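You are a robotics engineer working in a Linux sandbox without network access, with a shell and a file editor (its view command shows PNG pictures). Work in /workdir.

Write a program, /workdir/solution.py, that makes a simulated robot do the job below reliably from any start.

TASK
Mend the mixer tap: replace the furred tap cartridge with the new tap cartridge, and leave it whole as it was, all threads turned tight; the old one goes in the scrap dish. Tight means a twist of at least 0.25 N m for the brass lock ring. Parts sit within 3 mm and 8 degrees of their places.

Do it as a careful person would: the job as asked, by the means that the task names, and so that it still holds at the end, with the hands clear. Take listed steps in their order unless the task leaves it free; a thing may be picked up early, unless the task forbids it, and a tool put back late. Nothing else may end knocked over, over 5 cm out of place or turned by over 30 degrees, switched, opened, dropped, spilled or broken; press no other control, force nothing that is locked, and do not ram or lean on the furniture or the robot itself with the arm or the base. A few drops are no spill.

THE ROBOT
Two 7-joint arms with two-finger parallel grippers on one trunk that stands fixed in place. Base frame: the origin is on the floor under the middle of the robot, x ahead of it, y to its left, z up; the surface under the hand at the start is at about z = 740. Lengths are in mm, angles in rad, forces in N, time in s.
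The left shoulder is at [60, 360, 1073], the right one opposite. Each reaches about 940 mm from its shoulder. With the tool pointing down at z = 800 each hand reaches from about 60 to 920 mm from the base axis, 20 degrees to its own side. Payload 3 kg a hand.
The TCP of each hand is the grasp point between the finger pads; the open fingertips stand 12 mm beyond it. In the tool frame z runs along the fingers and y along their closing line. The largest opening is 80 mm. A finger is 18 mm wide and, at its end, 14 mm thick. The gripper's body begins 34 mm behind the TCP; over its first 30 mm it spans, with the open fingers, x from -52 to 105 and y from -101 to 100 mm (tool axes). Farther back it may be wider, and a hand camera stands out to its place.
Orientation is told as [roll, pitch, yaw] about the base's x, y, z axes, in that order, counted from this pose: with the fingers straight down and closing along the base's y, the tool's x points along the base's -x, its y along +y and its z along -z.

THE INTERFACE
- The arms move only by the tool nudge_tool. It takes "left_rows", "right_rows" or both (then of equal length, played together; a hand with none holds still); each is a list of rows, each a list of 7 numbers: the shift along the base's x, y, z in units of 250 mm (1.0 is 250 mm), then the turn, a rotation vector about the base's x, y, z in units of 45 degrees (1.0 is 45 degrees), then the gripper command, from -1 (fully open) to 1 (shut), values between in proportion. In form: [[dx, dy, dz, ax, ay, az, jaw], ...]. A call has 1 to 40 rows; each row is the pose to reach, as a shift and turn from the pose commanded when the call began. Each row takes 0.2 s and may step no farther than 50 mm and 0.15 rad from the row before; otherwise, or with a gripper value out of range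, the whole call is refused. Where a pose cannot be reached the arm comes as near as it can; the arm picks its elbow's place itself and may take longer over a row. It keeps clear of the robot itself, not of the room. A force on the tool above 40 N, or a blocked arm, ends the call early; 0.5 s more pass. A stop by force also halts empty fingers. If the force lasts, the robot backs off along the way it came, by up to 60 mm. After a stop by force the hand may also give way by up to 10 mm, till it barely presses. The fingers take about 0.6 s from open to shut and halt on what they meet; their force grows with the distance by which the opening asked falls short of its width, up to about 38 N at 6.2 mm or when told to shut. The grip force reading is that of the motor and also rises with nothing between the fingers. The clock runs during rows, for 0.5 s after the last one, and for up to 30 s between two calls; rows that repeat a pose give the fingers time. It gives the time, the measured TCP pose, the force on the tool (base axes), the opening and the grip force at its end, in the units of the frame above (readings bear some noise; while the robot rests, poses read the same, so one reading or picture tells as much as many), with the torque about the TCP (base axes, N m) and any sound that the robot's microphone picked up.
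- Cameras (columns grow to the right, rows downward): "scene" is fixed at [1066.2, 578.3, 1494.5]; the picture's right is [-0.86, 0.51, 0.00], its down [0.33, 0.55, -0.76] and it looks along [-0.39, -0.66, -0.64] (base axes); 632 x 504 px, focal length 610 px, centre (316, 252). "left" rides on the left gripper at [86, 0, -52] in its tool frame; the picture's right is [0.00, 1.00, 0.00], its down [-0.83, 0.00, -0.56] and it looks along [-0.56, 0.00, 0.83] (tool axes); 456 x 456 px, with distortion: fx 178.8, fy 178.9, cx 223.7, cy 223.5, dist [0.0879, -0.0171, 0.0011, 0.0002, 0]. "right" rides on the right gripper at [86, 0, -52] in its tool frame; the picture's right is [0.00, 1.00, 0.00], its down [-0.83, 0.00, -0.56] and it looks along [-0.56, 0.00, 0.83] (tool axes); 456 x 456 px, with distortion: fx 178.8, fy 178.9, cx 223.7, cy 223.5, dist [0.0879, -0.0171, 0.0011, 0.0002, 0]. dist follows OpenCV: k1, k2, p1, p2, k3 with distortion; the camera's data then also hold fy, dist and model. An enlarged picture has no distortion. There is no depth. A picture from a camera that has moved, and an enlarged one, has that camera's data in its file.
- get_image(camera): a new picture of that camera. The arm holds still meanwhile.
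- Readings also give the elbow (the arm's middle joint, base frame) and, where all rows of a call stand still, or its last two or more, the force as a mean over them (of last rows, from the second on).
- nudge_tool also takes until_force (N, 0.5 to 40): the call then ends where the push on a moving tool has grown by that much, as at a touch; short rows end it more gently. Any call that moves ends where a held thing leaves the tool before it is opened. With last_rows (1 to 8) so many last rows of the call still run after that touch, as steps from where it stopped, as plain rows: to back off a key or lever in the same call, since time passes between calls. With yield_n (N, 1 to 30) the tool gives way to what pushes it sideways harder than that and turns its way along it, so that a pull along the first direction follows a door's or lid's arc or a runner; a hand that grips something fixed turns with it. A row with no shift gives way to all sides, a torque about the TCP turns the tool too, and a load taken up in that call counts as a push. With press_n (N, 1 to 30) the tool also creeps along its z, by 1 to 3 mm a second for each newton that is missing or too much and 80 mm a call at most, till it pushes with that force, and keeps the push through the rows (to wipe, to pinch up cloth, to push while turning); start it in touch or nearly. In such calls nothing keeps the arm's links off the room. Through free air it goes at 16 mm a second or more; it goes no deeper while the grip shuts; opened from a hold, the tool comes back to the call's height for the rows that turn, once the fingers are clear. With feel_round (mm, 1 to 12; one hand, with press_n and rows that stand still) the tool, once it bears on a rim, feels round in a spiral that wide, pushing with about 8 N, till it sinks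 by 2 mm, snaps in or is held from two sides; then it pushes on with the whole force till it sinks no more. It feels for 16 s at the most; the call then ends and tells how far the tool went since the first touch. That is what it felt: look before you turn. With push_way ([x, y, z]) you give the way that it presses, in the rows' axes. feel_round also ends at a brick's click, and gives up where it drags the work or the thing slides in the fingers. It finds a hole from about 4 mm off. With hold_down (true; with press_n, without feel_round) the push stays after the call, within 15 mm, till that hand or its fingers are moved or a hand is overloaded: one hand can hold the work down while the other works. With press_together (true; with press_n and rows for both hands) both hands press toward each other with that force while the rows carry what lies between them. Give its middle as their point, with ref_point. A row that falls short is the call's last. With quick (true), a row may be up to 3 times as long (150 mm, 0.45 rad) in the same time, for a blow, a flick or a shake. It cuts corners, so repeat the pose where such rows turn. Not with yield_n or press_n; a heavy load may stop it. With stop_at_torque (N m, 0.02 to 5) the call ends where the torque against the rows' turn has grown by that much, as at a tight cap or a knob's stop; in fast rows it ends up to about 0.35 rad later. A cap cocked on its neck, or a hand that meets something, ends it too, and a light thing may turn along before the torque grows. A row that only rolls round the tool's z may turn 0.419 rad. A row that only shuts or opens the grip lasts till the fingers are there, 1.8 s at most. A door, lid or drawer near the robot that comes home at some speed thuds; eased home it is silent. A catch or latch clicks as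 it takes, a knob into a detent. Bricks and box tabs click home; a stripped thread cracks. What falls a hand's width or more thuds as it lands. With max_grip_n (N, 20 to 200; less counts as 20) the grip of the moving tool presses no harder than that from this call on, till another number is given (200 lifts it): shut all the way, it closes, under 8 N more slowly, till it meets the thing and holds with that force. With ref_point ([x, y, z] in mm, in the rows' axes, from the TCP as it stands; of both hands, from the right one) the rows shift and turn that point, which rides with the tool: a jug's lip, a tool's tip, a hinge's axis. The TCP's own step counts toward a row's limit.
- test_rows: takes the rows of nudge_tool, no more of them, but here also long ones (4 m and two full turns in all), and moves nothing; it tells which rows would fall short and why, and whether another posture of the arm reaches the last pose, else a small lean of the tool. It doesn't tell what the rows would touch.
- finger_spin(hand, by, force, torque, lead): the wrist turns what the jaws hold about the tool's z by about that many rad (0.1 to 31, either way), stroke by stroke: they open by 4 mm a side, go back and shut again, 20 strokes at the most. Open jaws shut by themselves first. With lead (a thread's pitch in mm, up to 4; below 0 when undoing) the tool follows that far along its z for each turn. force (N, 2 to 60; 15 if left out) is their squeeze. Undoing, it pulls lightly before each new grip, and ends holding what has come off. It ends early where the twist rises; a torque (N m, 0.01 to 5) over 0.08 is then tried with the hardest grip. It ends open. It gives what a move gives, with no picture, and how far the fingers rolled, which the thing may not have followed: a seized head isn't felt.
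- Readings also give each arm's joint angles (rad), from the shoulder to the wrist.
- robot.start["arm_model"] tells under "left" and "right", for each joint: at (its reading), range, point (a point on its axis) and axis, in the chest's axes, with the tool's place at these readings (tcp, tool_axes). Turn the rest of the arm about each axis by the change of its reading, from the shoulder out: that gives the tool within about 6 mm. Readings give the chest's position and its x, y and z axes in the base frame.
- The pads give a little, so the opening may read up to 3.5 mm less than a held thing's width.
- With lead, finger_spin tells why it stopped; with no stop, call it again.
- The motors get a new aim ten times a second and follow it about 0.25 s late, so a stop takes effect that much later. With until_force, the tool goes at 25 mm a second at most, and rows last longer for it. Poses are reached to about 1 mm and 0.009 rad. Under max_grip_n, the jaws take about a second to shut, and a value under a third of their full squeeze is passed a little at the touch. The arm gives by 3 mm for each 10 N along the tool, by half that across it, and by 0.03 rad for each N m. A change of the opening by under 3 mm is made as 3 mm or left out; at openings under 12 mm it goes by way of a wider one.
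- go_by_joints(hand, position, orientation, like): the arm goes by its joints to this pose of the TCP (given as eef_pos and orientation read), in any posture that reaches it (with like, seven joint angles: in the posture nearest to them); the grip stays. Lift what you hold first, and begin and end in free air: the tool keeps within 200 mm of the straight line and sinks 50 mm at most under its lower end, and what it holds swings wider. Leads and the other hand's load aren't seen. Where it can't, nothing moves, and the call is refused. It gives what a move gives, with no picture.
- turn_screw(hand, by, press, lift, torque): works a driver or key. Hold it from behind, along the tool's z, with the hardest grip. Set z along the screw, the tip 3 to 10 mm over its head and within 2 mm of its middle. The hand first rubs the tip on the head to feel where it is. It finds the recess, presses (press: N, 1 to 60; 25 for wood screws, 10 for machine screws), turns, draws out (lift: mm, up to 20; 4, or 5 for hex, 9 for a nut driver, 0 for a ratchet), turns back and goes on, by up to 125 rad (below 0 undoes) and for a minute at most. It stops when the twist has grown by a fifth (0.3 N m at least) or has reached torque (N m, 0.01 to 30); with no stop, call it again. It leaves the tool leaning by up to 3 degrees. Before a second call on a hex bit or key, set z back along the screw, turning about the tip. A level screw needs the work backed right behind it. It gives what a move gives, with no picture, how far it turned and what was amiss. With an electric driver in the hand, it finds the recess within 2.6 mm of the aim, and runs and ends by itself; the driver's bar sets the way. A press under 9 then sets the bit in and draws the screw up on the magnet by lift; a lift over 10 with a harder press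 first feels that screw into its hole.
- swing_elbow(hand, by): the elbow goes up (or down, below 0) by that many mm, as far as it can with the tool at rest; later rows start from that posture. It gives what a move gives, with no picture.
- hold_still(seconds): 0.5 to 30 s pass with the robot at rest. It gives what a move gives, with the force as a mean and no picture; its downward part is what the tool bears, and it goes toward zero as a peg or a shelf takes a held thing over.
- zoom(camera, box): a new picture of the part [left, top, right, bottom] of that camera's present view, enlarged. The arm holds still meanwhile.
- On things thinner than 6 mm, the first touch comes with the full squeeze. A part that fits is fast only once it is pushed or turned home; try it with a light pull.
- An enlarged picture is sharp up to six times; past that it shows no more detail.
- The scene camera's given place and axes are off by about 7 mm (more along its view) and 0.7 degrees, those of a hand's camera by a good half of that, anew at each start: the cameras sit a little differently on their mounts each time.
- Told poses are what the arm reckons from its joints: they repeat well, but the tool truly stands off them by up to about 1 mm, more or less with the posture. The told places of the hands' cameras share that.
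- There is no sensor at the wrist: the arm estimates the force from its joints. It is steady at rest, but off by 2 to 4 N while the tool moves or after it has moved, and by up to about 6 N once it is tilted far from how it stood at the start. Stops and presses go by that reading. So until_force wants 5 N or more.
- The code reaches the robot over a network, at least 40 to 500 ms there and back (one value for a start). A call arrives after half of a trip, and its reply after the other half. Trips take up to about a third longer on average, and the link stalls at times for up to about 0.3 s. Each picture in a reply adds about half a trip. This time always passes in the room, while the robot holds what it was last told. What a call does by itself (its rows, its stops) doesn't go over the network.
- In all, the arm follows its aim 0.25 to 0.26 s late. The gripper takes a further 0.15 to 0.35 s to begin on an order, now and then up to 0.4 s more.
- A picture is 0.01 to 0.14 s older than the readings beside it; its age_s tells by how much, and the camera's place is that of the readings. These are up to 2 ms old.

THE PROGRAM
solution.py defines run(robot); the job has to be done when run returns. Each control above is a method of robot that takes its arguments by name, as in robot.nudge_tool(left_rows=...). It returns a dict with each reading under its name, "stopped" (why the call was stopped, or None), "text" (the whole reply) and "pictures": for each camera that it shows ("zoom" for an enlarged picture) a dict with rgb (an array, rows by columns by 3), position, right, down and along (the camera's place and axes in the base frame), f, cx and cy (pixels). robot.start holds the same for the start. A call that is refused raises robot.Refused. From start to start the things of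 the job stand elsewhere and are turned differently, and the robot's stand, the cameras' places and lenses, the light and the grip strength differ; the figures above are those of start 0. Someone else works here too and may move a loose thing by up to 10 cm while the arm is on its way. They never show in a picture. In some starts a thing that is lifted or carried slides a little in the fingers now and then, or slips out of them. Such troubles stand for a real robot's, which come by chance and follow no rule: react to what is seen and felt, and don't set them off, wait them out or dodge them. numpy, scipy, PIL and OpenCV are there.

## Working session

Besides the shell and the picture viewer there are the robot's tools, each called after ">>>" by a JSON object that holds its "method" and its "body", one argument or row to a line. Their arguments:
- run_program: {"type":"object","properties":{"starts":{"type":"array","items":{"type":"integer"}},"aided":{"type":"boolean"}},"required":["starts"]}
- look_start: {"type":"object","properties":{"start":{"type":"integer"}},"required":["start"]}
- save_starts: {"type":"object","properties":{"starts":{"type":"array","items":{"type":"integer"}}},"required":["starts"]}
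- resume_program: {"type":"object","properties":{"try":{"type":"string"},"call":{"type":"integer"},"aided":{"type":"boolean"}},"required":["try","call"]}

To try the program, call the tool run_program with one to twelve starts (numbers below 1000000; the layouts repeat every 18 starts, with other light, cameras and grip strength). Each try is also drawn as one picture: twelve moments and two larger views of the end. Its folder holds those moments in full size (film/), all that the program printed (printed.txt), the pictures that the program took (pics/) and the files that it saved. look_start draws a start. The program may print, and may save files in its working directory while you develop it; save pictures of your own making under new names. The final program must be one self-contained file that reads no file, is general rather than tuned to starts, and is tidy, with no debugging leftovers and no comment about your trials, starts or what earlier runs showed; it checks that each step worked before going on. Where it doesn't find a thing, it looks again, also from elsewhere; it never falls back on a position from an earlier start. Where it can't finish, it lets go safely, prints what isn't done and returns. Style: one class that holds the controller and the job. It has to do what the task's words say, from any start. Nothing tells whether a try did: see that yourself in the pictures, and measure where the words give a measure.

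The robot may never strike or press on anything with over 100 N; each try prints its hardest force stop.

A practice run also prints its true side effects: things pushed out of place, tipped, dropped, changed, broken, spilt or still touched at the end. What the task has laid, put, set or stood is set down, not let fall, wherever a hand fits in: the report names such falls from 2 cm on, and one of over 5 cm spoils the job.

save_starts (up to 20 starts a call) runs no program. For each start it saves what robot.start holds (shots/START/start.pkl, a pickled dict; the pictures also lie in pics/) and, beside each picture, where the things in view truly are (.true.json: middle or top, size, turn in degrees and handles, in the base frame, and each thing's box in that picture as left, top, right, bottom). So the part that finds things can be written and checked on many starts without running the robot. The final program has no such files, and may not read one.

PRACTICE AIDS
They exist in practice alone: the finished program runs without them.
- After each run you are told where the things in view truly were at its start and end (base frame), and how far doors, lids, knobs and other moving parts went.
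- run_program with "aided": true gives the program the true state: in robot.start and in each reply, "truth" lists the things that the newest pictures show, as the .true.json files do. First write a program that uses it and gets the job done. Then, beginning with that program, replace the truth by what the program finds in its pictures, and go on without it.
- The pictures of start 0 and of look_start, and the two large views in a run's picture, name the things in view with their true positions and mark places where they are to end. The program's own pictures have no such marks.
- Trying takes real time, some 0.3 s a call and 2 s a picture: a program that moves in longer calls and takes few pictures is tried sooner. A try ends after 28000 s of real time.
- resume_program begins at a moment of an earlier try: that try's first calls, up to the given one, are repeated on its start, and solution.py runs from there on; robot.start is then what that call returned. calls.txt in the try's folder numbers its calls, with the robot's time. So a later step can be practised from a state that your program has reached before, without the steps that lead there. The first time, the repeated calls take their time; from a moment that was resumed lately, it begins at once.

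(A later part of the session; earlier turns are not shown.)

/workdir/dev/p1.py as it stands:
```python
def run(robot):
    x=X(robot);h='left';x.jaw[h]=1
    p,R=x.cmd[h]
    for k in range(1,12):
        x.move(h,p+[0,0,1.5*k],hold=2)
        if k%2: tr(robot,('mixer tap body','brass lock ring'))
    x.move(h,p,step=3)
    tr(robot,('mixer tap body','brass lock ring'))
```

>>> {"method": "run_program", "body": {
  "starts": [396,397,398,400,402,403,405,407,409,411,412,413]
}}

```text
start 396: the program ran to its end; ended at 491 s after 289 calls; force stops 0; side effects: none; picture: runs/039_start396/film.png
truly, at the start (base frame, mm): new tap cartridge middle [690.0, -108.0, 783.0], turned 8.0 degrees; chrome dome middle [774.0, 40.0, 877.0], turned 90.0 degrees; tap lever middle [801.0, 40.0, 910.0], turned 90.0 degrees; mixer scrap top [739.0, 205.0, 756.0], turned 90.0 degrees; mixer tap leaflet middle [548.0, 66.0, 873.0], turned 87.0 degrees; mixer tap body middle [802.0, 40.0, 813.0], turned 90.0 degrees; teal t-shirt middle [693.0, -428.0, 776.0], its own corners (two of the hem, then the upper outer ends) [[689.0, -349.0, 745.0], [697.0, -421.0, 745.0], [595.0, -477.0, 745.0], [770.0, -373.0, 745.0]], the middle of its top edge [670.0, -512.0, 749.0], 21% lying open; ironing tray middle [684.0, -425.0, 755.0], turned 180.0 degrees; tap mending board middle [809.0, 40.0, 746.0], turned 90.0 degrees
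truly, at the end (base frame, mm): new tap cartridge middle [773.0, 41.0, 880.0], turned -91.0 degrees; chrome dome middle [773.0, 41.0, 877.0], turned 90.0 degrees; tap lever middle [800.0, 40.0, 910.0], turned 89.0 degrees; furred tap cartridge middle [739.0, 205.0, 787.0], turned 90.0 degrees; mixer scrap top [739.0, 205.0, 756.0], turned 90.0 degrees; teal t-shirt middle [693.0, -428.0, 776.0], its own corners (two of the hem, then the upper outer ends) [[689.0, -349.0, 745.0], [697.0, -421.0, 745.0], [595.0, -477.0, 745.0], [770.0, -373.0, 745.0]], the middle of its top edge [670.0, -512.0, 749.0], 21% lying open; ironing tray middle [684.0, -425.0, 755.0], turned 180.0 degrees
The tap is mended.

start 397: the program ran to its end; ended at 540 s after 316 calls; force stops 0; side effects: none; picture: runs/039_start397/film.png
truly, at the start (base frame, mm): new tap cartridge middle [688.0, -104.0, 783.0], turned 159.0 degrees; chrome dome middle [774.0, 40.0, 877.0], turned 90.0 degrees; tap lever middle [801.0, 40.0, 910.0], turned 90.0 degrees; mixer scrap top [739.0, 205.0, 756.0], turned 90.0 degrees; mixer tap leaflet middle [539.0, 77.0, 873.0], turned 87.0 degrees; scrap dish middle [739.0, 205.0, 763.0], turned 90.0 degrees; teal t-shirt middle [693.0, -428.0, 776.0], its own corners (two of the hem, then the upper outer ends) [[689.0, -349.0, 745.0], [697.0, -421.0, 745.0], [595.0, -477.0, 745.0], [770.0, -373.0, 745.0]], the middle of its top edge [670.0, -512.0, 749.0], 21% lying open; mixer tap body middle [802.0, 40.0, 813.0], turned 90.0 degrees; ironing tray middle [684.0, -425.0, 755.0], turned 180.0 degrees; tap mending board middle [809.0, 40.0, 746.0], turned 90.0 degrees
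truly, at the end (base frame, mm): new tap cartridge middle [774.0, 40.0, 880.0], turned 90.0 degrees; chrome dome middle [774.0, 40.0, 877.0], turned 90.0 degrees; tap lever middle [801.0, 40.0, 910.0], turned 90.0 degrees; furred tap cartridge middle [739.0, 204.0, 787.0], turned 91.0 degrees; mixer scrap top [739.0, 205.0, 756.0], turned 90.0 degrees; teal t-shirt middle [693.0, -428.0, 776.0], its own corners (two of the hem, then the upper outer ends) [[689.0, -349.0, 745.0], [697.0, -421.0, 745.0], [595.0, -477.0, 745.0], [770.0, -373.0, 745.0]], the middle of its top edge [670.0, -512.0, 749.0], 21% lying open; ironing tray middle [684.0, -425.0, 755.0], turned 180.0 degrees
Mishap: the lever slipped out of the fingers
The tap is mended.

start 398: the program ran to its end; ended at 570 s after 293 calls; force stops 0; side effects: none; picture: runs/039_start398/film.png
truly, at the start (base frame, mm): new tap cartridge middle [629.0, -156.0, 783.0], turned -60.0 degrees; chrome dome middle [624.0, 40.0, 877.0], turned 90.0 degrees; tap lever middle [651.0, 40.0, 910.0], turned 90.0 degrees; mixer scrap top [589.0, 205.0, 756.0], turned 90.0 degrees; scrap dish middle [589.0, 205.0, 763.0], turned 90.0 degrees; mixer tap body middle [652.0, 40.0, 813.0], turned 90.0 degrees; mixer tap leaflet middle [390.0, 24.0, 873.0], turned 88.0 degrees; tap mending board middle [659.0, 40.0, 746.0], turned 90.0 degrees
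truly, at the end (base frame, mm): new tap cartridge middle [624.0, 39.0, 880.0], turned -90.0 degrees; chrome dome middle [623.0, 40.0, 877.0], turned 90.0 degrees; tap lever middle [650.0, 39.0, 910.0], turned 90.0 degrees; furred tap cartridge middle [588.0, 205.0, 787.0], turned 90.0 degrees; mixer scrap top [589.0, 205.0, 756.0], turned 90.0 degrees; teal t-shirt middle [543.0, -428.0, 776.0], its own corners (two of the hem, then the upper outer ends) [[539.0, -349.0, 745.0], [547.0, -421.0, 745.0], [445.0, -477.0, 745.0], [620.0, -373.0, 745.0]], the middle of its top edge [520.0, -512.0, 749.0], 21% lying open; ironing tray middle [534.0, -425.0, 755.0], turned 180.0 degrees
The tap is mended.

start 400: the program ran to its end; ended at 562 s after 331 calls; force stops 0; side effects: none; picture: runs/039_start400/film.png
truly, at the start (base frame, mm): new tap cartridge middle [675.0, -164.0, 783.0], turned 1.0 degrees; chrome dome middle [724.0, 40.0, 877.0], turned 90.0 degrees; tap lever middle [751.0, 40.0, 910.0], turned 90.0 degrees; mixer scrap top [689.0, 205.0, 756.0], turned 90.0 degrees; mixer tap leaflet middle [494.0, 40.0, 873.0], turned 90.0 degrees; teal t-shirt middle [643.0, -428.0, 776.0], its own corners (two of the hem, then the upper outer ends) [[639.0, -349.0, 745.0], [647.0, -421.0, 745.0], [545.0, -477.0, 745.0], [720.0, -373.0, 745.0]], the middle of its top edge [620.0, -512.0, 749.0], 21% lying open; ironing tray middle [634.0, -425.0, 755.0], turned 180.0 degrees; mixer tap body middle [752.0, 40.0, 813.0], turned 90.0 degrees; scrap dish middle [689.0, 205.0, 763.0], turned 90.0 degrees; tap mending board middle [759.0, 40.0, 746.0], turned 90.0 degrees
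truly, at the end (base frame, mm): new tap cartridge middle [724.0, 40.0, 880.0], turned 90.0 degrees; chrome dome middle [724.0, 40.0, 877.0], turned 90.0 degrees; tap lever middle [750.0, 40.0, 910.0], turned 90.0 degrees; furred tap cartridge middle [689.0, 204.0, 787.0], turned 90.0 degrees; mixer scrap top [689.0, 205.0, 756.0], turned 90.0 degrees; teal t-shirt middle [643.0, -428.0, 776.0], its own corners (two of the hem, then the upper outer ends) [[639.0, -349.0, 745.0], [647.0, -421.0, 745.0], [545.0, -477.0, 745.0], [720.0, -373.0, 745.0]], the middle of its top edge [620.0, -512.0, 749.0], 21% lying open; ironing tray middle [634.0, -425.0, 755.0], turned 180.0 degrees
Mishap: the lever does not sit right
The tap is mended.

start 402: the program ran to its end; ended at 597 s after 454 calls; force stops 0; side effects: none; picture: runs/039_start402/film.png
truly, at the start (base frame, mm): new tap cartridge middle [748.0, -164.0, 783.0], turned 36.0 degrees; chrome dome middle [774.0, 40.0, 877.0], turned 90.0 degrees; tap lever middle [801.0, 40.0, 910.0], turned 90.0 degrees; mixer scrap top [739.0, 205.0, 756.0], turned 90.0 degrees; mixer tap leaflet middle [548.0, 63.0, 873.0], turned 91.0 degrees; scrap dish middle [739.0, 205.0, 763.0], turned 90.0 degrees; mixer tap body middle [802.0, 40.0, 813.0], turned 90.0 degrees
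truly, at the end (base frame, mm): new tap cartridge middle [748.0, -164.0, 783.0], turned 36.0 degrees; brass lock ring middle [773.0, 40.0, 873.0], turned 90.0 degrees; chrome dome middle [600.0, 265.0, 756.0], turned -29.0 degrees; tap lever middle [818.0, 395.0, 757.0], turned -51.0 degrees; furred tap cartridge middle [773.0, 40.0, 880.0], turned 90.0 degrees; mixer scrap top [739.0, 205.0, 756.0], turned 90.0 degrees; teal t-shirt middle [693.0, -428.0, 776.0], its own corners (two of the hem, then the upper outer ends) [[689.0, -349.0, 745.0], [697.0, -421.0, 745.0], [595.0, -477.0, 745.0], [770.0, -373.0, 745.0]], the middle of its top edge [670.0, -512.0, 749.0], 21% lying open; ironing tray middle [684.0, -425.0, 755.0], turned 180.0 degrees
Mishap: the lever slipped out of the fingers
Mishap: the dome slipped out of the fingers
Mishap: the fingers missed the dome
Mishap: the fingers missed the dome
Mishap: the fingers missed the dome
Mishap: the fingers missed the dome
Mishap: the fingers missed the dome
Mishap: the fingers missed the dome
Mishap: the fingers missed the dome
Mishap: the fingers missed the dome
Mishap: the fingers missed the dome
Mishap: the left hand was stopped: stopped in row 4 (left hand): the arm was blocked; the commanded pose is now the measured one
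Mishap: the right hand was stopped: stopped in row 4 (right hand): the arm was blocked (forearm on something outside); the commanded pose is now the measured one
Not done: taking the dome off, taking the ring off, scrapping the old cartridge, fitting the new cartridge, fitting the ring, fitting the dome, fitting the lever, making sure that the old cartridge is still in the dish

start 403: the program ran to its end; ended at 462 s after 286 calls; force stops 0; side effects: none; picture: runs/039_start403/film.png
truly, at the start (base frame, mm): new tap cartridge middle [648.0, -97.0, 783.0], turned -43.0 degrees; chrome dome middle [724.0, 90.0, 877.0], turned 90.0 degrees; tap lever middle [751.0, 90.0, 910.0], turned 90.0 degrees; mixer scrap top [689.0, 255.0, 756.0], turned 90.0 degrees; mixer tap leaflet middle [491.0, 83.0, 873.0], turned 87.0 degrees; scrap dish middle [689.0, 255.0, 763.0], turned 90.0 degrees; teal t-shirt middle [643.0, -378.0, 776.0], its own corners (two of the hem, then the upper outer ends) [[639.0, -299.0, 745.0], [647.0, -371.0, 745.0], [545.0, -427.0, 745.0], [720.0, -323.0, 745.0]], the middle of its top edge [620.0, -462.0, 749.0], 21% lying open; ironing tray middle [634.0, -375.0, 755.0], turned 180.0 degrees; mixer tap body middle [752.0, 90.0, 813.0], turned 90.0 degrees; tap mending board middle [759.0, 90.0, 746.0], turned 90.0 degrees
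truly, at the end (base frame, mm): new tap cartridge middle [724.0, 90.0, 880.0], turned -89.0 degrees; chrome dome middle [724.0, 90.0, 877.0], turned 90.0 degrees; tap lever middle [750.0, 89.0, 910.0], turned 89.0 degrees; furred tap cartridge middle [688.0, 255.0, 787.0], turned 90.0 degrees; mixer scrap top [689.0, 255.0, 756.0], turned 90.0 degrees; teal t-shirt middle [643.0, -378.0, 776.0], its own corners (two of the hem, then the upper outer ends) [[639.0, -299.0, 745.0], [647.0, -371.0, 745.0], [545.0, -427.0, 745.0], [720.0, -323.0, 745.0]], the middle of its top edge [620.0, -462.0, 749.0], 21% lying open; ironing tray middle [634.0, -375.0, 755.0], turned 180.0 degrees
The tap is mended.

start 405: the program ran to its end; ended at 491 s after 294 calls; force stops 0; side effects: none; picture: runs/039_start405/film.png
truly, at the start (base frame, mm): new tap cartridge middle [749.0, -71.0, 783.0], turned -58.0 degrees; chrome dome middle [724.0, 40.0, 877.0], turned 90.0 degrees; tap lever middle [751.0, 40.0, 910.0], turned 90.0 degrees; mixer scrap top [689.0, 205.0, 756.0], turned 90.0 degrees; mixer tap leaflet middle [501.0, 34.0, 873.0], turned 91.0 degrees; teal t-shirt middle [643.0, -428.0, 776.0], its own corners (two of the hem, then the upper outer ends) [[639.0, -349.0, 745.0], [647.0, -421.0, 745.0], [545.0, -477.0, 745.0], [720.0, -373.0, 745.0]], the middle of its top edge [620.0, -512.0, 749.0], 21% lying open; ironing tray middle [634.0, -425.0, 755.0], turned 180.0 degrees; scrap dish middle [689.0, 205.0, 763.0], turned 90.0 degrees; mixer tap body middle [752.0, 40.0, 813.0], turned 90.0 degrees
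truly, at the end (base frame, mm): new tap cartridge middle [724.0, 40.0, 880.0], turned -89.0 degrees; chrome dome middle [725.0, 40.0, 877.0], turned 90.0 degrees; tap lever middle [752.0, 41.0, 910.0], turned 91.0 degrees; furred tap cartridge middle [689.0, 206.0, 787.0], turned 90.0 degrees; mixer scrap top [689.0, 205.0, 756.0], turned 90.0 degrees; teal t-shirt middle [643.0, -428.0, 776.0], its own corners (two of the hem, then the upper outer ends) [[639.0, -349.0, 745.0], [647.0, -421.0, 745.0], [545.0, -477.0, 745.0], [720.0, -373.0, 745.0]], the middle of its top edge [620.0, -512.0, 749.0], 21% lying open; ironing tray middle [634.0, -425.0, 755.0], turned 180.0 degrees
The tap is mended.

start 407: the program ran to its end; ended at 489 s after 293 calls; force stops 0; side effects: none; picture: runs/039_start407/film.png
truly, at the start (base frame, mm): new tap cartridge middle [688.0, -101.0, 783.0], turned 18.0 degrees; chrome dome middle [674.0, 90.0, 877.0], turned 90.0 degrees; tap lever middle [701.0, 90.0, 910.0], turned 90.0 degrees; mixer scrap top [639.0, 255.0, 756.0], turned 90.0 degrees; mixer tap leaflet middle [456.0, 86.0, 873.0], turned 90.0 degrees; scrap dish middle [639.0, 255.0, 763.0], turned 90.0 degrees; teal t-shirt middle [593.0, -378.0, 776.0], its own corners (two of the hem, then the upper outer ends) [[589.0, -299.0, 745.0], [597.0, -371.0, 745.0], [495.0, -427.0, 745.0], [670.0, -323.0, 745.0]], the middle of its top edge [570.0, -462.0, 749.0], 21% lying open; ironing tray middle [584.0, -375.0, 755.0], turned 180.0 degrees; mixer tap body middle [702.0, 90.0, 813.0], turned 90.0 degrees
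truly, at the end (base frame, mm): new tap cartridge middle [675.0, 90.0, 880.0], turned 91.0 degrees; chrome dome middle [675.0, 90.0, 877.0], turned 90.0 degrees; tap lever middle [702.0, 90.0, 910.0], turned 90.0 degrees; furred tap cartridge middle [639.0, 255.0, 787.0], turned 90.0 degrees; mixer scrap top [640.0, 255.0, 756.0], turned 90.0 degrees; teal t-shirt middle [593.0, -378.0, 776.0], its own corners (two of the hem, then the upper outer ends) [[589.0, -299.0, 745.0], [597.0, -371.0, 745.0], [495.0, -427.0, 745.0], [670.0, -323.0, 745.0]], the middle of its top edge [570.0, -462.0, 749.0], 21% lying open; ironing tray middle [584.0, -375.0, 755.0], turned 180.0 degrees; scrap dish middle [640.0, 255.0, 763.0], turned 90.0 degrees
The tap is mended.

start 409: the program ran to its end; ended at 516 s after 298 calls; force stops 0; side effects: none; picture: runs/039_start409/film.png
truly, at the start (base frame, mm): new tap cartridge middle [575.0, -132.0, 783.0], turned -152.0 degrees; chrome dome middle [674.0, -10.0, 877.0], turned 90.0 degrees; tap lever middle [701.0, -10.0, 910.0], turned 90.0 degrees; mixer scrap top [639.0, 155.0, 756.0], turned 90.0 degrees; scrap dish middle [639.0, 155.0, 763.0], turned 90.0 degrees; mixer tap leaflet middle [440.0, 12.0, 873.0], turned 91.0 degrees; mixer tap body middle [702.0, -10.0, 813.0], turned 90.0 degrees; teal t-shirt middle [593.0, -478.0, 776.0], its own corners (two of the hem, then the upper outer ends) [[589.0, -399.0, 745.0], [597.0, -471.0, 745.0], [495.0, -527.0, 745.0], [670.0, -423.0, 745.0]], the middle of its top edge [570.0, -562.0, 749.0], 21% lying open
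truly, at the end (base frame, mm): new tap cartridge middle [674.0, -9.0, 880.0], turned 89.0 degrees; chrome dome middle [674.0, -8.0, 877.0], turned 90.0 degrees; tap lever middle [701.0, -9.0, 910.0], turned 89.0 degrees; furred tap cartridge middle [639.0, 156.0, 787.0], turned 90.0 degrees; mixer scrap top [639.0, 155.0, 756.0], turned 90.0 degrees; teal t-shirt middle [593.0, -478.0, 776.0], its own corners (two of the hem, then the upper outer ends) [[589.0, -399.0, 745.0], [597.0, -471.0, 745.0], [495.0, -527.0, 745.0], [670.0, -423.0, 745.0]], the middle of its top edge [570.0, -562.0, 749.0], 21% lying open; ironing tray middle [584.0, -475.0, 755.0], turned 180.0 degrees
The tap is mended.

start 411: the program ran to its end; ended at 491 s after 292 calls; force stops 0; side effects: none; picture: runs/039_start411/film.png
truly, at the start (base frame, mm): new tap cartridge middle [524.0, -205.0, 783.0], turned 44.0 degrees; chrome dome middle [624.0, -10.0, 877.0], turned 90.0 degrees; tap lever middle [651.0, -10.0, 910.0], turned 90.0 degrees; mixer scrap top [589.0, 155.0, 756.0], turned 90.0 degrees; scrap dish middle [589.0, 155.0, 763.0], turned 90.0 degrees; mixer tap leaflet middle [394.0, -10.0, 873.0], turned 90.0 degrees; mixer tap body middle [652.0, -10.0, 813.0], turned 90.0 degrees; teal t-shirt middle [543.0, -478.0, 776.0], its own corners (two of the hem, then the upper outer ends) [[539.0, -399.0, 745.0], [547.0, -471.0, 745.0], [445.0, -527.0, 745.0], [620.0, -423.0, 745.0]], the middle of its top edge [520.0, -562.0, 749.0], 21% lying open; ironing tray middle [534.0, -475.0, 755.0], turned 180.0 degrees; tap mending board middle [659.0, -10.0, 746.0], turned 90.0 degrees
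truly, at the end (base frame, mm): new tap cartridge middle [622.0, -11.0, 880.0], turned -90.0 degrees; chrome dome middle [622.0, -11.0, 877.0], turned 90.0 degrees; tap lever middle [649.0, -11.0, 910.0], turned 91.0 degrees; furred tap cartridge middle [588.0, 154.0, 787.0], turned 89.0 degrees; mixer scrap top [589.0, 155.0, 756.0], turned 90.0 degrees; teal t-shirt middle [543.0, -478.0, 776.0], its own corners (two of the hem, then the upper outer ends) [[539.0, -399.0, 745.0], [547.0, -471.0, 745.0], [445.0, -527.0, 745.0], [620.0, -423.0, 745.0]], the middle of its top edge [520.0, -562.0, 749.0], 21% lying open; ironing tray middle [534.0, -475.0, 755.0], turned 180.0 degrees
The tap is mended.

start 412: the program ran to its end; ended at 572 s after 326 calls; force stops 0; side effects: none; picture: runs/039_start412/film.png
truly, at the start (base frame, mm): new tap cartridge middle [608.0, -194.0, 752.0], turned 166.0 degrees; chrome dome middle [674.0, 90.0, 877.0], turned 90.0 degrees; tap lever middle [701.0, 90.0, 910.0], turned 90.0 degrees; mixer scrap top [639.0, 255.0, 756.0], turned 90.0 degrees; teal t-shirt middle [593.0, -378.0, 776.0], its own corners (two of the hem, then the upper outer ends) [[589.0, -299.0, 745.0], [597.0, -371.0, 745.0], [495.0, -427.0, 745.0], [670.0, -323.0, 745.0]], the middle of its top edge [570.0, -462.0, 749.0], 21% lying open; scrap dish middle [639.0, 255.0, 763.0], turned 90.0 degrees; mixer tap leaflet middle [442.0, 52.0, 873.0], turned 87.0 degrees; ironing tray middle [584.0, -375.0, 755.0], turned 180.0 degrees
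truly, at the end (base frame, mm): new tap cartridge middle [675.0, 90.0, 880.0], turned 91.0 degrees; chrome dome middle [674.0, 90.0, 877.0], turned 90.0 degrees; tap lever middle [701.0, 90.0, 910.0], turned 90.0 degrees; furred tap cartridge middle [639.0, 255.0, 787.0], turned 90.0 degrees; mixer scrap top [640.0, 255.0, 756.0], turned 90.0 degrees; teal t-shirt middle [593.0, -378.0, 776.0], its own corners (two of the hem, then the upper outer ends) [[589.0, -299.0, 745.0], [597.0, -371.0, 745.0], [495.0, -427.0, 745.0], [670.0, -323.0, 745.0]], the middle of its top edge [570.0, -462.0, 749.0], 21% lying open; ironing tray middle [584.0, -375.0, 755.0], turned 180.0 degrees; scrap dish middle [640.0, 255.0, 763.0], turned 90.0 degrees
The tap is mended.

start 413: the program ran to its end; ended at 1254 s after 704 calls; force stops 0; side effects: none; picture: runs/039_start413/film.png
truly, at the start (base frame, mm): new tap cartridge middle [787.0, -139.0, 783.0], turned 71.0 degrees; chrome dome middle [774.0, 40.0, 877.0], turned 90.0 degrees; tap lever middle [801.0, 40.0, 910.0], turned 90.0 degrees; mixer scrap top [739.0, 205.0, 756.0], turned 90.0 degrees; mixer tap leaflet middle [539.0, 25.0, 873.0], turned 92.0 degrees; teal t-shirt middle [693.0, -428.0, 776.0], its own corners (two of the hem, then the upper outer ends) [[689.0, -349.0, 745.0], [697.0, -421.0, 745.0], [595.0, -477.0, 745.0], [770.0, -373.0, 745.0]], the middle of its top edge [670.0, -512.0, 749.0], 21% lying open; scrap dish middle [739.0, 205.0, 763.0], turned 90.0 degrees
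truly, at the end (base frame, mm): new tap cartridge middle [861.0, -63.0, 765.0], turned 101.0 degrees; chrome dome middle [774.0, 40.0, 877.0], turned -146.0 degrees; tap lever middle [801.0, 39.0, 910.0], turned 90.0 degrees; mixer scrap top [739.0, 205.0, 756.0], turned 90.0 degrees; teal t-shirt middle [693.0, -428.0, 776.0], its own corners (two of the hem, then the upper outer ends) [[689.0, -349.0, 745.0], [697.0, -421.0, 745.0], [595.0, -477.0, 745.0], [770.0, -373.0, 745.0]], the middle of its top edge [670.0, -512.0, 749.0], 21% lying open; ironing tray middle [684.0, -425.0, 755.0], turned 180.0 degrees
Mishap: the new cartridge slipped out of the fingers
Mishap: the new cartridge cannot be gripped as it lies
Mishap: the new cartridge does not sit right
Mishap: the new cartridge does not sit right
Mishap: the dome slipped out of the fingers
Mishap: the dome slipped out of the fingers
Mishap: the old cartridge cannot be gripped as it lies
Mishap: the old cartridge is nowhere to be seen
Mishap: the old cartridge cannot be gripped as it lies
Mishap: the old cartridge is nowhere to be seen
Mishap: the old cartridge cannot be gripped as it lies
Mishap: the old cartridge is nowhere to be seen
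Mishap: the old cartridge cannot be gripped as it lies
Mishap: the old cartridge is nowhere to be seen
Mishap: the old cartridge cannot be gripped as it lies
Mishap: the old cartridge is nowhere to be seen
Mishap: the old cartridge cannot be gripped as it lies
Mishap: the old cartridge is nowhere to be seen
Not done: making sure that the old cartridge is still in the dish
```

```bash
cd /workdir && cat p1.py
```

```text
"""Mends a mixer tap: strips it, swaps the cartridge and builds it up again. Lengths in mm, angles in rad."""
from collections import namedtuple
from itertools import product

import cv2
import numpy as np
from scipy.ndimage import map_coordinates
from scipy.optimize import least_squares, minimize
from scipy.spatial.transform import Rotation

HANDS = ("left", "right")
UP = np.array([0.0, 0.0, 1.0])
COMPASS = np.arange(-np.pi, np.pi, np.pi / 8)
TOOL_DOWN = Rotation.from_matrix(np.diag([-1.0, 1.0, -1.0]))
TABLE_Z, MAT_Z, CARRY_Z, HIGH_Z = 740.0, 752.0, 965.0, 1080.0
MEETING_POINT = np.array([520.0, 0.0, 1180.0])
ATTEMPTS = 12

# Where a thing is: the middle of its foot and its attitude.
Place = namedtuple("Place", "foot turn")
# A picture without distortion: the camera's place, its axes as columns, focal length and centre.
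View = namedtuple("View", "rgb eye axes f centre")
# How a thing looks. outside, bore: (height, radius) profiles of a turned body; rims: its sharp circles as
# (height, radius[, y]); boxes: (x from, x to, y from, y to, z from, z to); lines: further edges as runs of points.
Shape = namedtuple("Shape", "outside bore rims boxes lines", defaults=((),) * 5)
# How a part is handled. layer: how many others lie under it on the tap; seat: the height of its foot there;
# hold: that of the grip over its foot; width: what the shut fingers read; opening: that with which they come.
Part = namedtuple("Part", "layer seat height hold width opening")
# Where the TCP goes to grip a part, with which yaw and opening, and what the shut fingers may read there.
Grip = namedtuple("Grip", "point yaw opening widths")
# How the shut fingertips push a part: where the TCP starts, how it moves, and the hand's yaw and tilt.
Push = namedtuple("Push", "merit hand start stroke yaw tilt")
# How a thing is looked for: its colour if that is its own, its middle and radius, the yaw after which it looks
# the same again, the least score of its edges, and the attitudes (turns about z, x, y) that a fall may leave it in.
Looks = namedtuple("Looks", "colour middle radius period score tumbles", defaults=[()])


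def rounded_rim(half_x, half_y, corner, height):
    """The straight runs of a level rectangle with rounded corners."""
    return ([[(side * half_x, y, height) for y in (corner - half_y, half_y - corner)] for side in (-1, 1)]
            + [[(x, side * half_y, height) for x in (corner - half_x, half_x - corner)] for side in (-1, 1)])


def on_leaflet(y, way):
    """The point of the leaflet, which leans back from its foot, that lies so far along it and up it."""
    return -way * np.sin(LEAFLET_LEAN), y, way * np.cos(LEAFLET_LEAN)


LEAFLET_HALF, LEAFLET_LENGTH, LEAFLET_LEAN = 210.0, 306.0, np.pi / 6
# Its side edges and the printed frames of its lower half as (y, way up, y, way up).
LEAFLET_LINES = [(-210, 0, -210, 143), (210, 0, 210, 143), (-201, 143, 201, 143), (-101, 11, -101, 200),
                 (0, 143, 0, 200), (101, 143, 101, 200), (51, 11, 51, 143), (102, 16, 102, 121),
                 (191, 16, 191, 121), (102, 16, 191, 16), (102, 121, 191, 121)]
CARTRIDGE = Shape(outside=[(0, 12.4), (29.5, 12.4), (29.6, 8.8), (43.6, 8.8)],
                  rims=[(0, 12.4), (29.5, 12.4), (29.6, 8.8), (43.6, 8.6)],
                  boxes=[(-3.9, 3.9, -3.9, 3.9, 43.6, 60.6), (-2.8, 2.8, 12, 14.5, 3, 23.5),
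                         (-2.8, 2.8, -14.5, -12, 3, 23.5)])
SHAPES = {
    "mat": Shape(boxes=[(-140, 140, -230, 230, 0, 12)]),
    "tray": Shape(lines=rounded_rim(150, 115, 30, 28) + rounded_rim(143, 108, 25, 28)),
    "leaflet": Shape(lines=[[on_leaflet(*line[:2]), on_leaflet(*line[2:])] for line in LEAFLET_LINES]),
    "dish": Shape(lines=rounded_rim(50, 50, 10, 21) + rounded_rim(47, 47, 8, 22)),
    "tap": Shape(outside=[(30, 23.3), (110, 23.3)], boxes=[(-60, 60, -70, 70, 0, 30)]),
    "seat": Shape(outside=[(80, 23.3), (110.6, 23.3), (110.7, 17), (123, 17)],
                  bore=[(97, 13), (121.6, 13), (123, 14.1)],
                  rims=[(110.6, 23.2), (123, 17), (123, 14.1), (121.6, 13)]),
    "lever": Shape(outside=[(0, 21.1), (20.2, 21.1), (25, 16)],
                   rims=[(0, 21.1), (20.2, 21), (25, 16), (25.2, 2.5, 4), (25.2, 2.5, -4)],
                   lines=[[(20, side * 10.7, 24.5), (72, side * 8, 31)] for side in (-1, 1)]),
    "dome": Shape(outside=[(0, 23.5), (14, 23.4), (18, 23), (21, 22), (24, 20.4), (26, 17.2), (27.4, 13)],
                  bore=[(0, 21.5), (20, 21), (24.3, 17), (24.4, 10.4), (27.5, 10.4)],
                  rims=[(0, 23.5), (0, 21.5), (27.4, 10.4), (24.4, 10.4)]),
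    "ring": Shape(outside=[(0, 20.3), (16, 20.3), (17, 19.5)], bore=[(0, 17), (13, 17), (13.1, 10.2), (17, 10.2)],
                  rims=[(0, 20.3), (0, 17), (17, 19.5), (17, 10.2)]),
    "old cartridge": CARTRIDGE,
    "new cartridge": CARTRIDGE,
}
PARTS = {
    "lever": Part(3, 894.0, 25.0, 13.5, 42.3, 60.0),
    "dome": Part(2, 863.0, 27.0, 13.5, 46.9, 64.0),
    "ring": Part(1, 865.0, 17.0, 13.5, 40.0, 56.0),
    "old cartridge": Part(0, 849.0, 62.0, 44.0, 16.8, 42.0),
    "new cartridge": Part(0, 849.0, 62.0, 44.0, 16.8, 42.0),
}
# The room that each thing takes up, as boxes.
BULK = {
    "mat": [(-140, 140, -230, 230, 0, 12)],
    "tray": [(-150, 150, -115, 115, 0, 30), (-125, 125, -102, 102, 0, 60), (-90, 90, -75, 75, 0, 118)],
    "leaflet": [(-193, on_leaflet(0, way - 17)[0], -LEAFLET_HALF, LEAFLET_HALF, 0, on_leaflet(0, way)[2])
                for way in np.linspace(17, LEAFLET_LENGTH, 18)],
    "dish": [(-51, -45, -51, 51, 0, 23), (45, 51, -51, 51, 0, 23), (-51, 51, -51, -45, 0, 23),
             (-51, 51, 45, 51, 0, 23)],
    "tap": [(-61, 61, -71, 71, 0, 31), (-24, 24, -24, 24, 0, 160), (0, 116, -14, 14, 0, 123)],
    "working room": [(-27, 120, -27, 27, 0, 175)],
    "lever": [(-22, 22, -22, 22, 0, 26), (0, 76, -12, 12, 18, 32)],
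    "dome": [(-24, 24, -24, 24, 0, 28)],
    "ring": [(-21, 21, -21, 21, 0, 17)],
    "old cartridge": [(-13, 13, -15, 15, 0, 62)],
    "new cartridge": [(-13, 13, -15, 15, 0, 62)],
}
TAP_TOP = [(-26, 26, -26, 26, 105, 172), (0, 80, -14, 14, 158, 177)]
LYING = [(roll, 0, np.pi / 2) for roll in (-0.7, 0.0, 0.7)]
LOOKS = {
    "mat": Looks("green", (0, 0, 12), 270.0, np.pi, 0.17),
    "tray": Looks("teal", (0, 0, 60), 190.0, np.pi, 0.10),
    "dish": Looks("red", (0, 0, 12), 70.0, np.pi / 2, 0.13),
    "tap": Looks("wood", (0, 0, 30), 92.0, np.pi, 0.11),
    "lever": Looks(None, (19, 0, 17), 53.0, 2 * np.pi, 0.115,
                   [(0, np.pi, -0.08), (0, np.pi / 2, 0.18), (0, -np.pi / 2, 0.18)]),
    "dome": Looks(None, (0, 0, 14), 28.0, 0.0, 0.085, [(0, np.pi, 0)]),
    "ring": Looks(None, (0, 0, 9), 26.0, 0.0, 0.15, [(0, np.pi, 0), (0, 0, np.pi / 2)]),
    "old cartridge": Looks(None, (0, 0, 24), 36.0, np.pi, 0.105, LYING),
    "new cartridge": Looks("deep blue", (0, 0, 24), 36.0, np.pi, 0.105, LYING),
}
THREAD_PITCH, DOT_GAP, DOT_Z, FINGERTIP = 1.5, 8.0, 919.2, 12.0
# Points on the gripper's body and on the wrist, in the tool's frame.
HAND_BODY = (list(product(np.linspace(-32, 32, 5), np.linspace(-101, 101, 15), [-31.0]))
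             + list(product(np.linspace(-52, 105, 12), (-24, -8, 8, 24), [-31.0]))
             + list(product((-60, 0, 60), (-60, 0, 60), (-130, -180, -230))))
MAP_CORNER, MAP_STEP, MAP_CELLS = np.array([200.0, -800.0]), 2.0, (500, 800)
EDGE_DIRECTIONS, SHADOW_WEIGHT, FINGERTIP_SLOPE, PART_AREA = 16, 0.33, 0.24, 400.0


# ---------------------------------------------------------------------- geometry

def spin(angle):
    """The turn about the vertical."""
    return Rotation.from_rotvec(UP * angle)


def tilted(yaw, tilt):
    """The attitude of a hand that leans toward its camera's side."""
    return spin(yaw) * Rotation.from_euler("y", -tilt)


def wrap(angle, period=2 * np.pi):
    """The angle nearest to zero among those a whole number of periods away."""
    return (angle + period / 2) % period - period / 2


def yaw_of(turn):
    """The part of a turn that goes about the vertical."""
    _, _, z, w = turn.as_quat()
    return wrap(2 * np.arctan2(z, w))


def heading(vector):
    return np.arctan2(vector[1], vector[0])


def is_upright(place):
    return place.turn.apply(UP)[2] > 0.7


def is_on_edge(name, place):
    """Whether one of the flat parts stands like a wheel."""
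    return "cartridge" not in name and abs(place.turn.apply(UP)[2]) < 0.6


def hub(name, place):
    """The point halfway up a part's axis."""
    return place.foot + place.turn.apply(UP * LOOKS[name].middle[2])


def unit(vector):
    return vector / np.linalg.norm(vector)


def local(points, place):
    """Points as seen from a place."""
    return place.turn.inv().apply(points - place.foot)


def corners(box, place):
    return place.foot + place.turn.apply(list(product(box[0:2], box[2:4], box[4:6])))


def cells(points):
    """The cells of a height map over which points lie."""
    index = np.round((points[..., :2] - MAP_CORNER) / MAP_STEP)
    return np.clip(index, 0, np.subtract(MAP_CELLS, 1)).astype(np.int32)


def height_map(things, margin):
    """A map of how high these things, given by name and place, stand when widened by a margin."""
    heights = np.full(MAP_CELLS, TABLE_Z, np.float32)
    boxes = [corners(box, place) for name, place in things.items() for box in BULK[name]]
    for box in sorted(boxes, key=lambda box: box[:, 2].max()):
        cv2.fillConvexPoly(heights, cv2.convexHull(cells(box)[:, ::-1].copy()), box[:, 2].max())
    size = 2 * round(abs(margin) / MAP_STEP) + 1
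    spread = cv2.dilate if margin > 0 else cv2.erode
    return spread(heights, cv2.getStructuringElement(cv2.MORPH_ELLIPSE, (size, size)))


def heights_at(skyline, points):
    index = cells(points)
    return skyline[index[..., 0], index[..., 1]]


def hand_fits(skyline, path, turn, opening):
    """Whether fingers, gripper body and wrist stay above a height map at a point, or all along a row of points."""
    fingers = [(x, side * (opening / 2 + y), FINGERTIP) for x, side, y in product((-9, 9), (-1, 1), (0, 14))]
    points = path[..., None, :] + (turn * TOOL_DOWN).apply(fingers + HAND_BODY)
    return bool(np.all(points[..., 2] > heights_at(skyline, points)))


def is_inside(shape, points):
    x, y, z = np.moveaxis(points, -1, 0)
    inside = np.zeros(x.shape, bool)
    if shape.outside:
        radius = np.hypot(x, y)
        inside = radius < np.interp(z, *np.transpose(shape.outside), left=0, right=0) - 0.2
        if shape.bore:
            inside &= radius > np.interp(z, *np.transpose(shape.bore), left=-1, right=-1) + 0.2
    for x0, x1, y0, y1, z0, z1 in shape.boxes:
        inside |= (x0 < x) & (x < x1) & (y0 < y) & (y < y1) & (z0 < z) & (z < z1)
    return inside


def edge_runs(shape, eye):
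    """The edges and the silhouette of a shape as runs of points, for an eye in the shape's frame."""
    runs = [np.array(line, float) for line in shape.lines]
    angles = np.linspace(0, 2 * np.pi, 73)
    for height, radius, *offset in shape.rims:
        runs.append(np.c_[radius * np.cos(angles), radius * np.sin(angles) + sum(offset), np.full(73, height)])
    for x0, x1, y0, y1, z0, z1 in shape.boxes:
        corners = [(x0, y0), (x1, y0), (x1, y1), (x0, y1), (x0, y0)]
        runs += [np.array([(*one, z), (*other, z)]) for z in (z0, z1) for one, other in zip(corners, corners[1:])]
        runs += [np.array([(x, y, z0), (x, y, z1)]) for x, y in corners[:4]]
    for low, high in zip(shape.outside, shape.outside[1:]):
        heights, radii = np.array([low, high], float).T
        cosine = (radii[0] + np.diff(radii) / np.diff(heights) * (eye[2] - heights[0])) / np.hypot(*eye[:2])
        if abs(cosine[0]) < 1:
            for angle in np.arctan2(eye[1], eye[0]) + np.array([-1, 1]) * np.arccos(cosine):
                runs.append(np.c_[radii * np.cos(angle), radii * np.sin(angle), heights])
    return runs


def visible_edges(model, eye, place, spacing):
    """Middles and spans of short edge pieces that an eye sees of a model, a list of (shape, height) at a place."""
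    eye = local(eye, place)
    middles, spans = [], []
    for shape, height in model:
        for run in edge_runs(shape, eye - UP * height):
            length = np.r_[0, np.cumsum(np.linalg.norm(np.diff(run, axis=0), axis=1))]
            steps = np.linspace(0, length[-1], int(np.ceil(length[-1] / spacing)) + 1)
            points = np.transpose([np.interp(steps, length, column) for column in run.T]) + UP * height
            middles.append((points[1:] + points[:-1]) / 2)
            spans.append(np.diff(points, axis=0))
    middles, spans = np.concatenate(middles), np.concatenate(spans)
    sight = (eye - middles) / np.linalg.norm(eye - middles, axis=1, keepdims=True)
    rays = middles[:, None] + sight[:, None] * np.geomspace(0.8, 120, 40)[:, None]
    hidden = np.any([is_inside(shape, rays - UP * height).any(axis=1) for shape, height in model], axis=0)
    return place.turn.apply(middles[~hidden]), place.turn.apply(spans[~hidden])


# ---------------------------------------------------------------------- pictures

def view_of(picture, mount_error=(0, 0, 0, 0, 0, 0)):
    """A picture with its camera's data, corrected by a shift and a turn in the camera's own axes."""
    axes = np.transpose([picture["right"], picture["down"], picture["along"]])
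    return View(np.ascontiguousarray(picture["rgb"], np.uint8), picture["position"] + axes @ mount_error[:3],
                axes @ Rotation.from_rotvec(mount_error[3:]).as_matrix(), picture["f"],
                np.array([picture["cx"], picture["cy"]]))


def pixels(view, points):
    seen = (points - view.eye) @ view.axes
    return view.centre + view.f * seen[..., :2] / np.maximum(seen[..., 2:], 1.0)


def on_level(view, pixel, height):
    """The point at a height that a pixel shows."""
    ray = view.axes @ np.r_[(pixel - view.centre) / view.f, 1.0]
    return view.eye + ray * (height - view.eye[2]) / min(ray[2], -0.01)


def shades(rgb):
    """A picture smoothed and on a logarithmic scale, where light of another strength only adds a constant."""
    return np.log(cv2.GaussianBlur(rgb.astype(np.float32), (0, 0), 1.0) + 8)


def blobs(mask):
    """Centres and areas in pixels of the patches of a mask, the largest first."""
    mask = cv2.morphologyEx(mask.astype(np.uint8), cv2.MORPH_OPEN, np.ones((3, 3)))
    found = []
    for contour in cv2.findContours(mask, cv2.RETR_EXTERNAL, cv2.CHAIN_APPROX_NONE)[0]:
        moments = cv2.moments(cv2.convexHull(contour))
        if moments["m00"] > 8:
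            found.append((np.array([moments["m10"], moments["m01"]]) / moments["m00"], moments["m00"]))
    return sorted(found, key=lambda patch: -patch[1])


def patches(view, colour, level=0.0):
    """The patches of a colour; level asks for a deeper tint."""
    red, green, blue = np.moveaxis(shades(view.rgb), -1, 0)
    tint = {"red": np.minimum(red - green - 0.3, (red - green) / 2 - (green - blue)),
            "blue": np.minimum(blue - red - 0.3, blue - green - 0.1),
            "deep blue": np.minimum(blue - red - 0.55, blue - green - 0.28),
            "green": np.minimum(green - red - 0.15, green - blue + 0.1),
            "teal": np.minimum(green - red - 0.45, blue - red - 0.4),
            "wood": np.minimum(red - green - 0.15, green - blue - 0.3)}[colour]
    return blobs(tint > level)


def changes(before, view, boxes):
    """The patches in which a view differs from an earlier one from the same spot, except within some boxes."""
    marks = np.float32(before.centre + before.f * np.array(list(product((-0.5, 0.5), (-0.8, 0.0)))))
    shifted = np.float32([pixels(view, on_level(before, mark, MAT_Z)) for mark in marks])
    old = shades(cv2.warpPerspective(before.rgb, cv2.getPerspectiveTransform(marks, shifted), view.rgb.shape[:2],
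                                     borderMode=cv2.BORDER_REPLICATE))
    new = shades(view.rgb)
    new -= np.median(new - old, axis=(0, 1))
    change = new - np.clip(new, cv2.erode(old, None), cv2.dilate(old, None))
    excess = np.max([np.ptp(change, axis=2), change.max(axis=2), -SHADOW_WEIGHT * change.min(axis=2)], axis=0)
    excess = cv2.morphologyEx(excess, cv2.MORPH_CLOSE, np.ones((5, 5)))
    excess[int(view.centre[1] + FINGERTIP_SLOPE * view.f):] = 0
    for box in boxes:
        cv2.fillConvexPoly(excess, cv2.convexHull(np.int32(np.clip(pixels(view, box).round(), -1e4, 1e4))), 0)
    return blobs(excess > 0.17)


def lever_dots(view, height):
    """The pixels of the red and the blue dot on the lever's top, or None."""
    best, least = None, 1.0
    for level in (0.0, 0.2, 0.4):
        for (red, red_area), (blue, blue_area) in product(patches(view, "red", level), patches(view, "blue", level)):
            gap = np.linalg.norm(on_level(view, red, height) - on_level(view, blue, height))
            size = np.sqrt(red_area * blue_area) / (0.24 * np.sum((red - blue) ** 2) + 1)
            misfit = np.abs(np.log([(gap / DOT_GAP) ** 2 + 1e-6, red_area / blue_area, size])).sum()
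            if misfit < least:
                best, least = np.array([red, blue]), misfit
    return best


def edge_maps(view, blur):
    """For each direction, how clearly an edge with that normal passes through each pixel."""
    image = cv2.GaussianBlur(np.sqrt(view.rgb.astype(np.float32) + 10), (0, 0), 1.2)
    dx, dy = cv2.Sobel(image, -1, 1, 0), cv2.Sobel(image, -1, 0, 1)
    xx, xy, yy = (dx * dx).sum(axis=2), (dx * dy).sum(axis=2), (dy * dy).sum(axis=2)
    strength = np.sqrt(xx + yy)
    ridge = np.maximum(strength - cv2.GaussianBlur(strength, (0, 0), 2.5), 0)
    ridge /= ridge + 0.15 * strength + 0.6 * np.median(strength) + 0.02
    normal = np.arctan2(2 * xy, xx - yy) / 2
    return np.array([cv2.GaussianBlur(ridge * np.cos(normal - step * np.pi / EDGE_DIRECTIONS) ** 24, (0, 0), blur)
                     for step in range(EDGE_DIRECTIONS)], np.float32)


def edge_score(view, maps, feet, middles, spans, strict=False):
    """How well edge pieces lie on a picture's edges, for each of several feet from which they are counted.

    The strict score is a geometric mean, which stays low unless the pieces are borne out all round."""
    at = pixels(view, feet[:, None] + middles)
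    along = pixels(view, feet.mean(axis=0) + middles + spans) - pixels(view, feet.mean(axis=0) + middles)
    direction = np.round(np.arctan2(along[:, 0], -along[:, 1]) / np.pi * EDGE_DIRECTIONS) % EDGE_DIRECTIONS
    values = map_coordinates(maps, [np.broadcast_to(direction, at.shape[:-1]), at[..., 1], at[..., 0]], order=1)
    weights = np.linalg.norm(along, axis=1)
    weights /= weights.sum() + 1e-6
    return np.exp(np.log(values + 0.03) @ weights) - 0.03 if strict else values @ weights


def match(view, model, guesses, reach, free_yaw=True):
    """Slides a model, level and within a reach, from each guessed place onto a picture: the best (score, place)."""
    pixel = np.linalg.norm(guesses[0].foot - view.eye) / view.f
    step = max(reach / 18, 2.5 * pixel)
    coarse, fine = edge_maps(view, 0.6 * step / pixel), edge_maps(view, 1.0)
    line = step * np.arange(-int(reach / step), int(reach / step) + 1)
    grid = np.array(list(product(line, line, [0.0])))
    starts = []
    for guess in guesses:
        edges = visible_edges(model, view.eye, guess, 12 * pixel)
        scores = edge_score(view, coarse, guess.foot + grid, *edges, strict=True)
        for _ in range(3):
            best = grid[scores.argmax()]
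            starts.append((scores.max(), Place(guess.foot + best, guess.turn)))
            scores[np.linalg.norm(grid - best, axis=1) < 2.5 * step] = -1
    fits = [settle(view, fine, model, settle(view, coarse, model, start, step, free_yaw)[1], 1.5 * pixel, free_yaw)
            for _, start in sorted(starts, key=lambda start: -start[0])[:6]]
    return max(fits, key=lambda fit: fit[0])


def settle(view, maps, model, place, step, free_yaw):
    """Climbs from a place to the nearest one at which a model lies best on the edges: (strict score, place)."""
    middles, spans = visible_edges(model, view.eye, place, 6 * np.linalg.norm(place.foot - view.eye) / view.f)
    per_mm = free_yaw / np.linalg.norm(middles[:, :2], axis=1).mean()

    def score(change, strict=False):
        turn, foot = spin(change[2] * per_mm), place.foot + [[*change[:2], 0]]
        return edge_score(view, maps, foot, turn.apply(middles), turn.apply(spans), strict)[0]

    best = minimize(lambda change: -score(change), np.zeros(3), method="Nelder-Mead",
                    options=dict(initial_simplex=np.eye(4, 3, -1) * step, xatol=step / 15, fatol=1.0)).x
    return score(best, strict=True), Place(place.foot + [*best[:2], 0], spin(best[2] * per_mm) * place.turn)


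def fit_mount(pictures, dots, top):
    """The camera error and the tap's place that best explain the lever's dots in several pictures, and the misfit."""
    def misfits(values):
        error, middle, yaw = values[:6], values[6:9], values[9]
        points = middle + np.outer([-0.5, 0.5], spin(yaw).apply([0, DOT_GAP, 0]))
        rows = []
        for picture, seen in zip(pictures, dots):
            view = view_of(picture, error)
            red, blue = (pixels(view, points) - seen) * np.linalg.norm(middle - view.eye) / view.f
            rows += [(red + blue) / 0.3, (blue - red) / 0.05]
        return np.r_[np.ravel(rows), error / [4, 4, 6, 0.007, 0.007, 0.007], (middle[2] - DOT_Z) / 0.7]

    red, blue = (on_level(view_of(pictures[0]), dot, DOT_Z) for dot in dots[0])
    yaw = np.arctan2(red[0] - blue[0], blue[1] - red[1])
    fit = least_squares(misfits, np.r_[np.zeros(6), top, yaw], x_scale="jac")
    return np.sqrt(np.mean(fit.fun ** 2)), fit.x[:6], Place(np.r_[fit.x[6:8], MAT_Z], spin(fit.x[9]))
```

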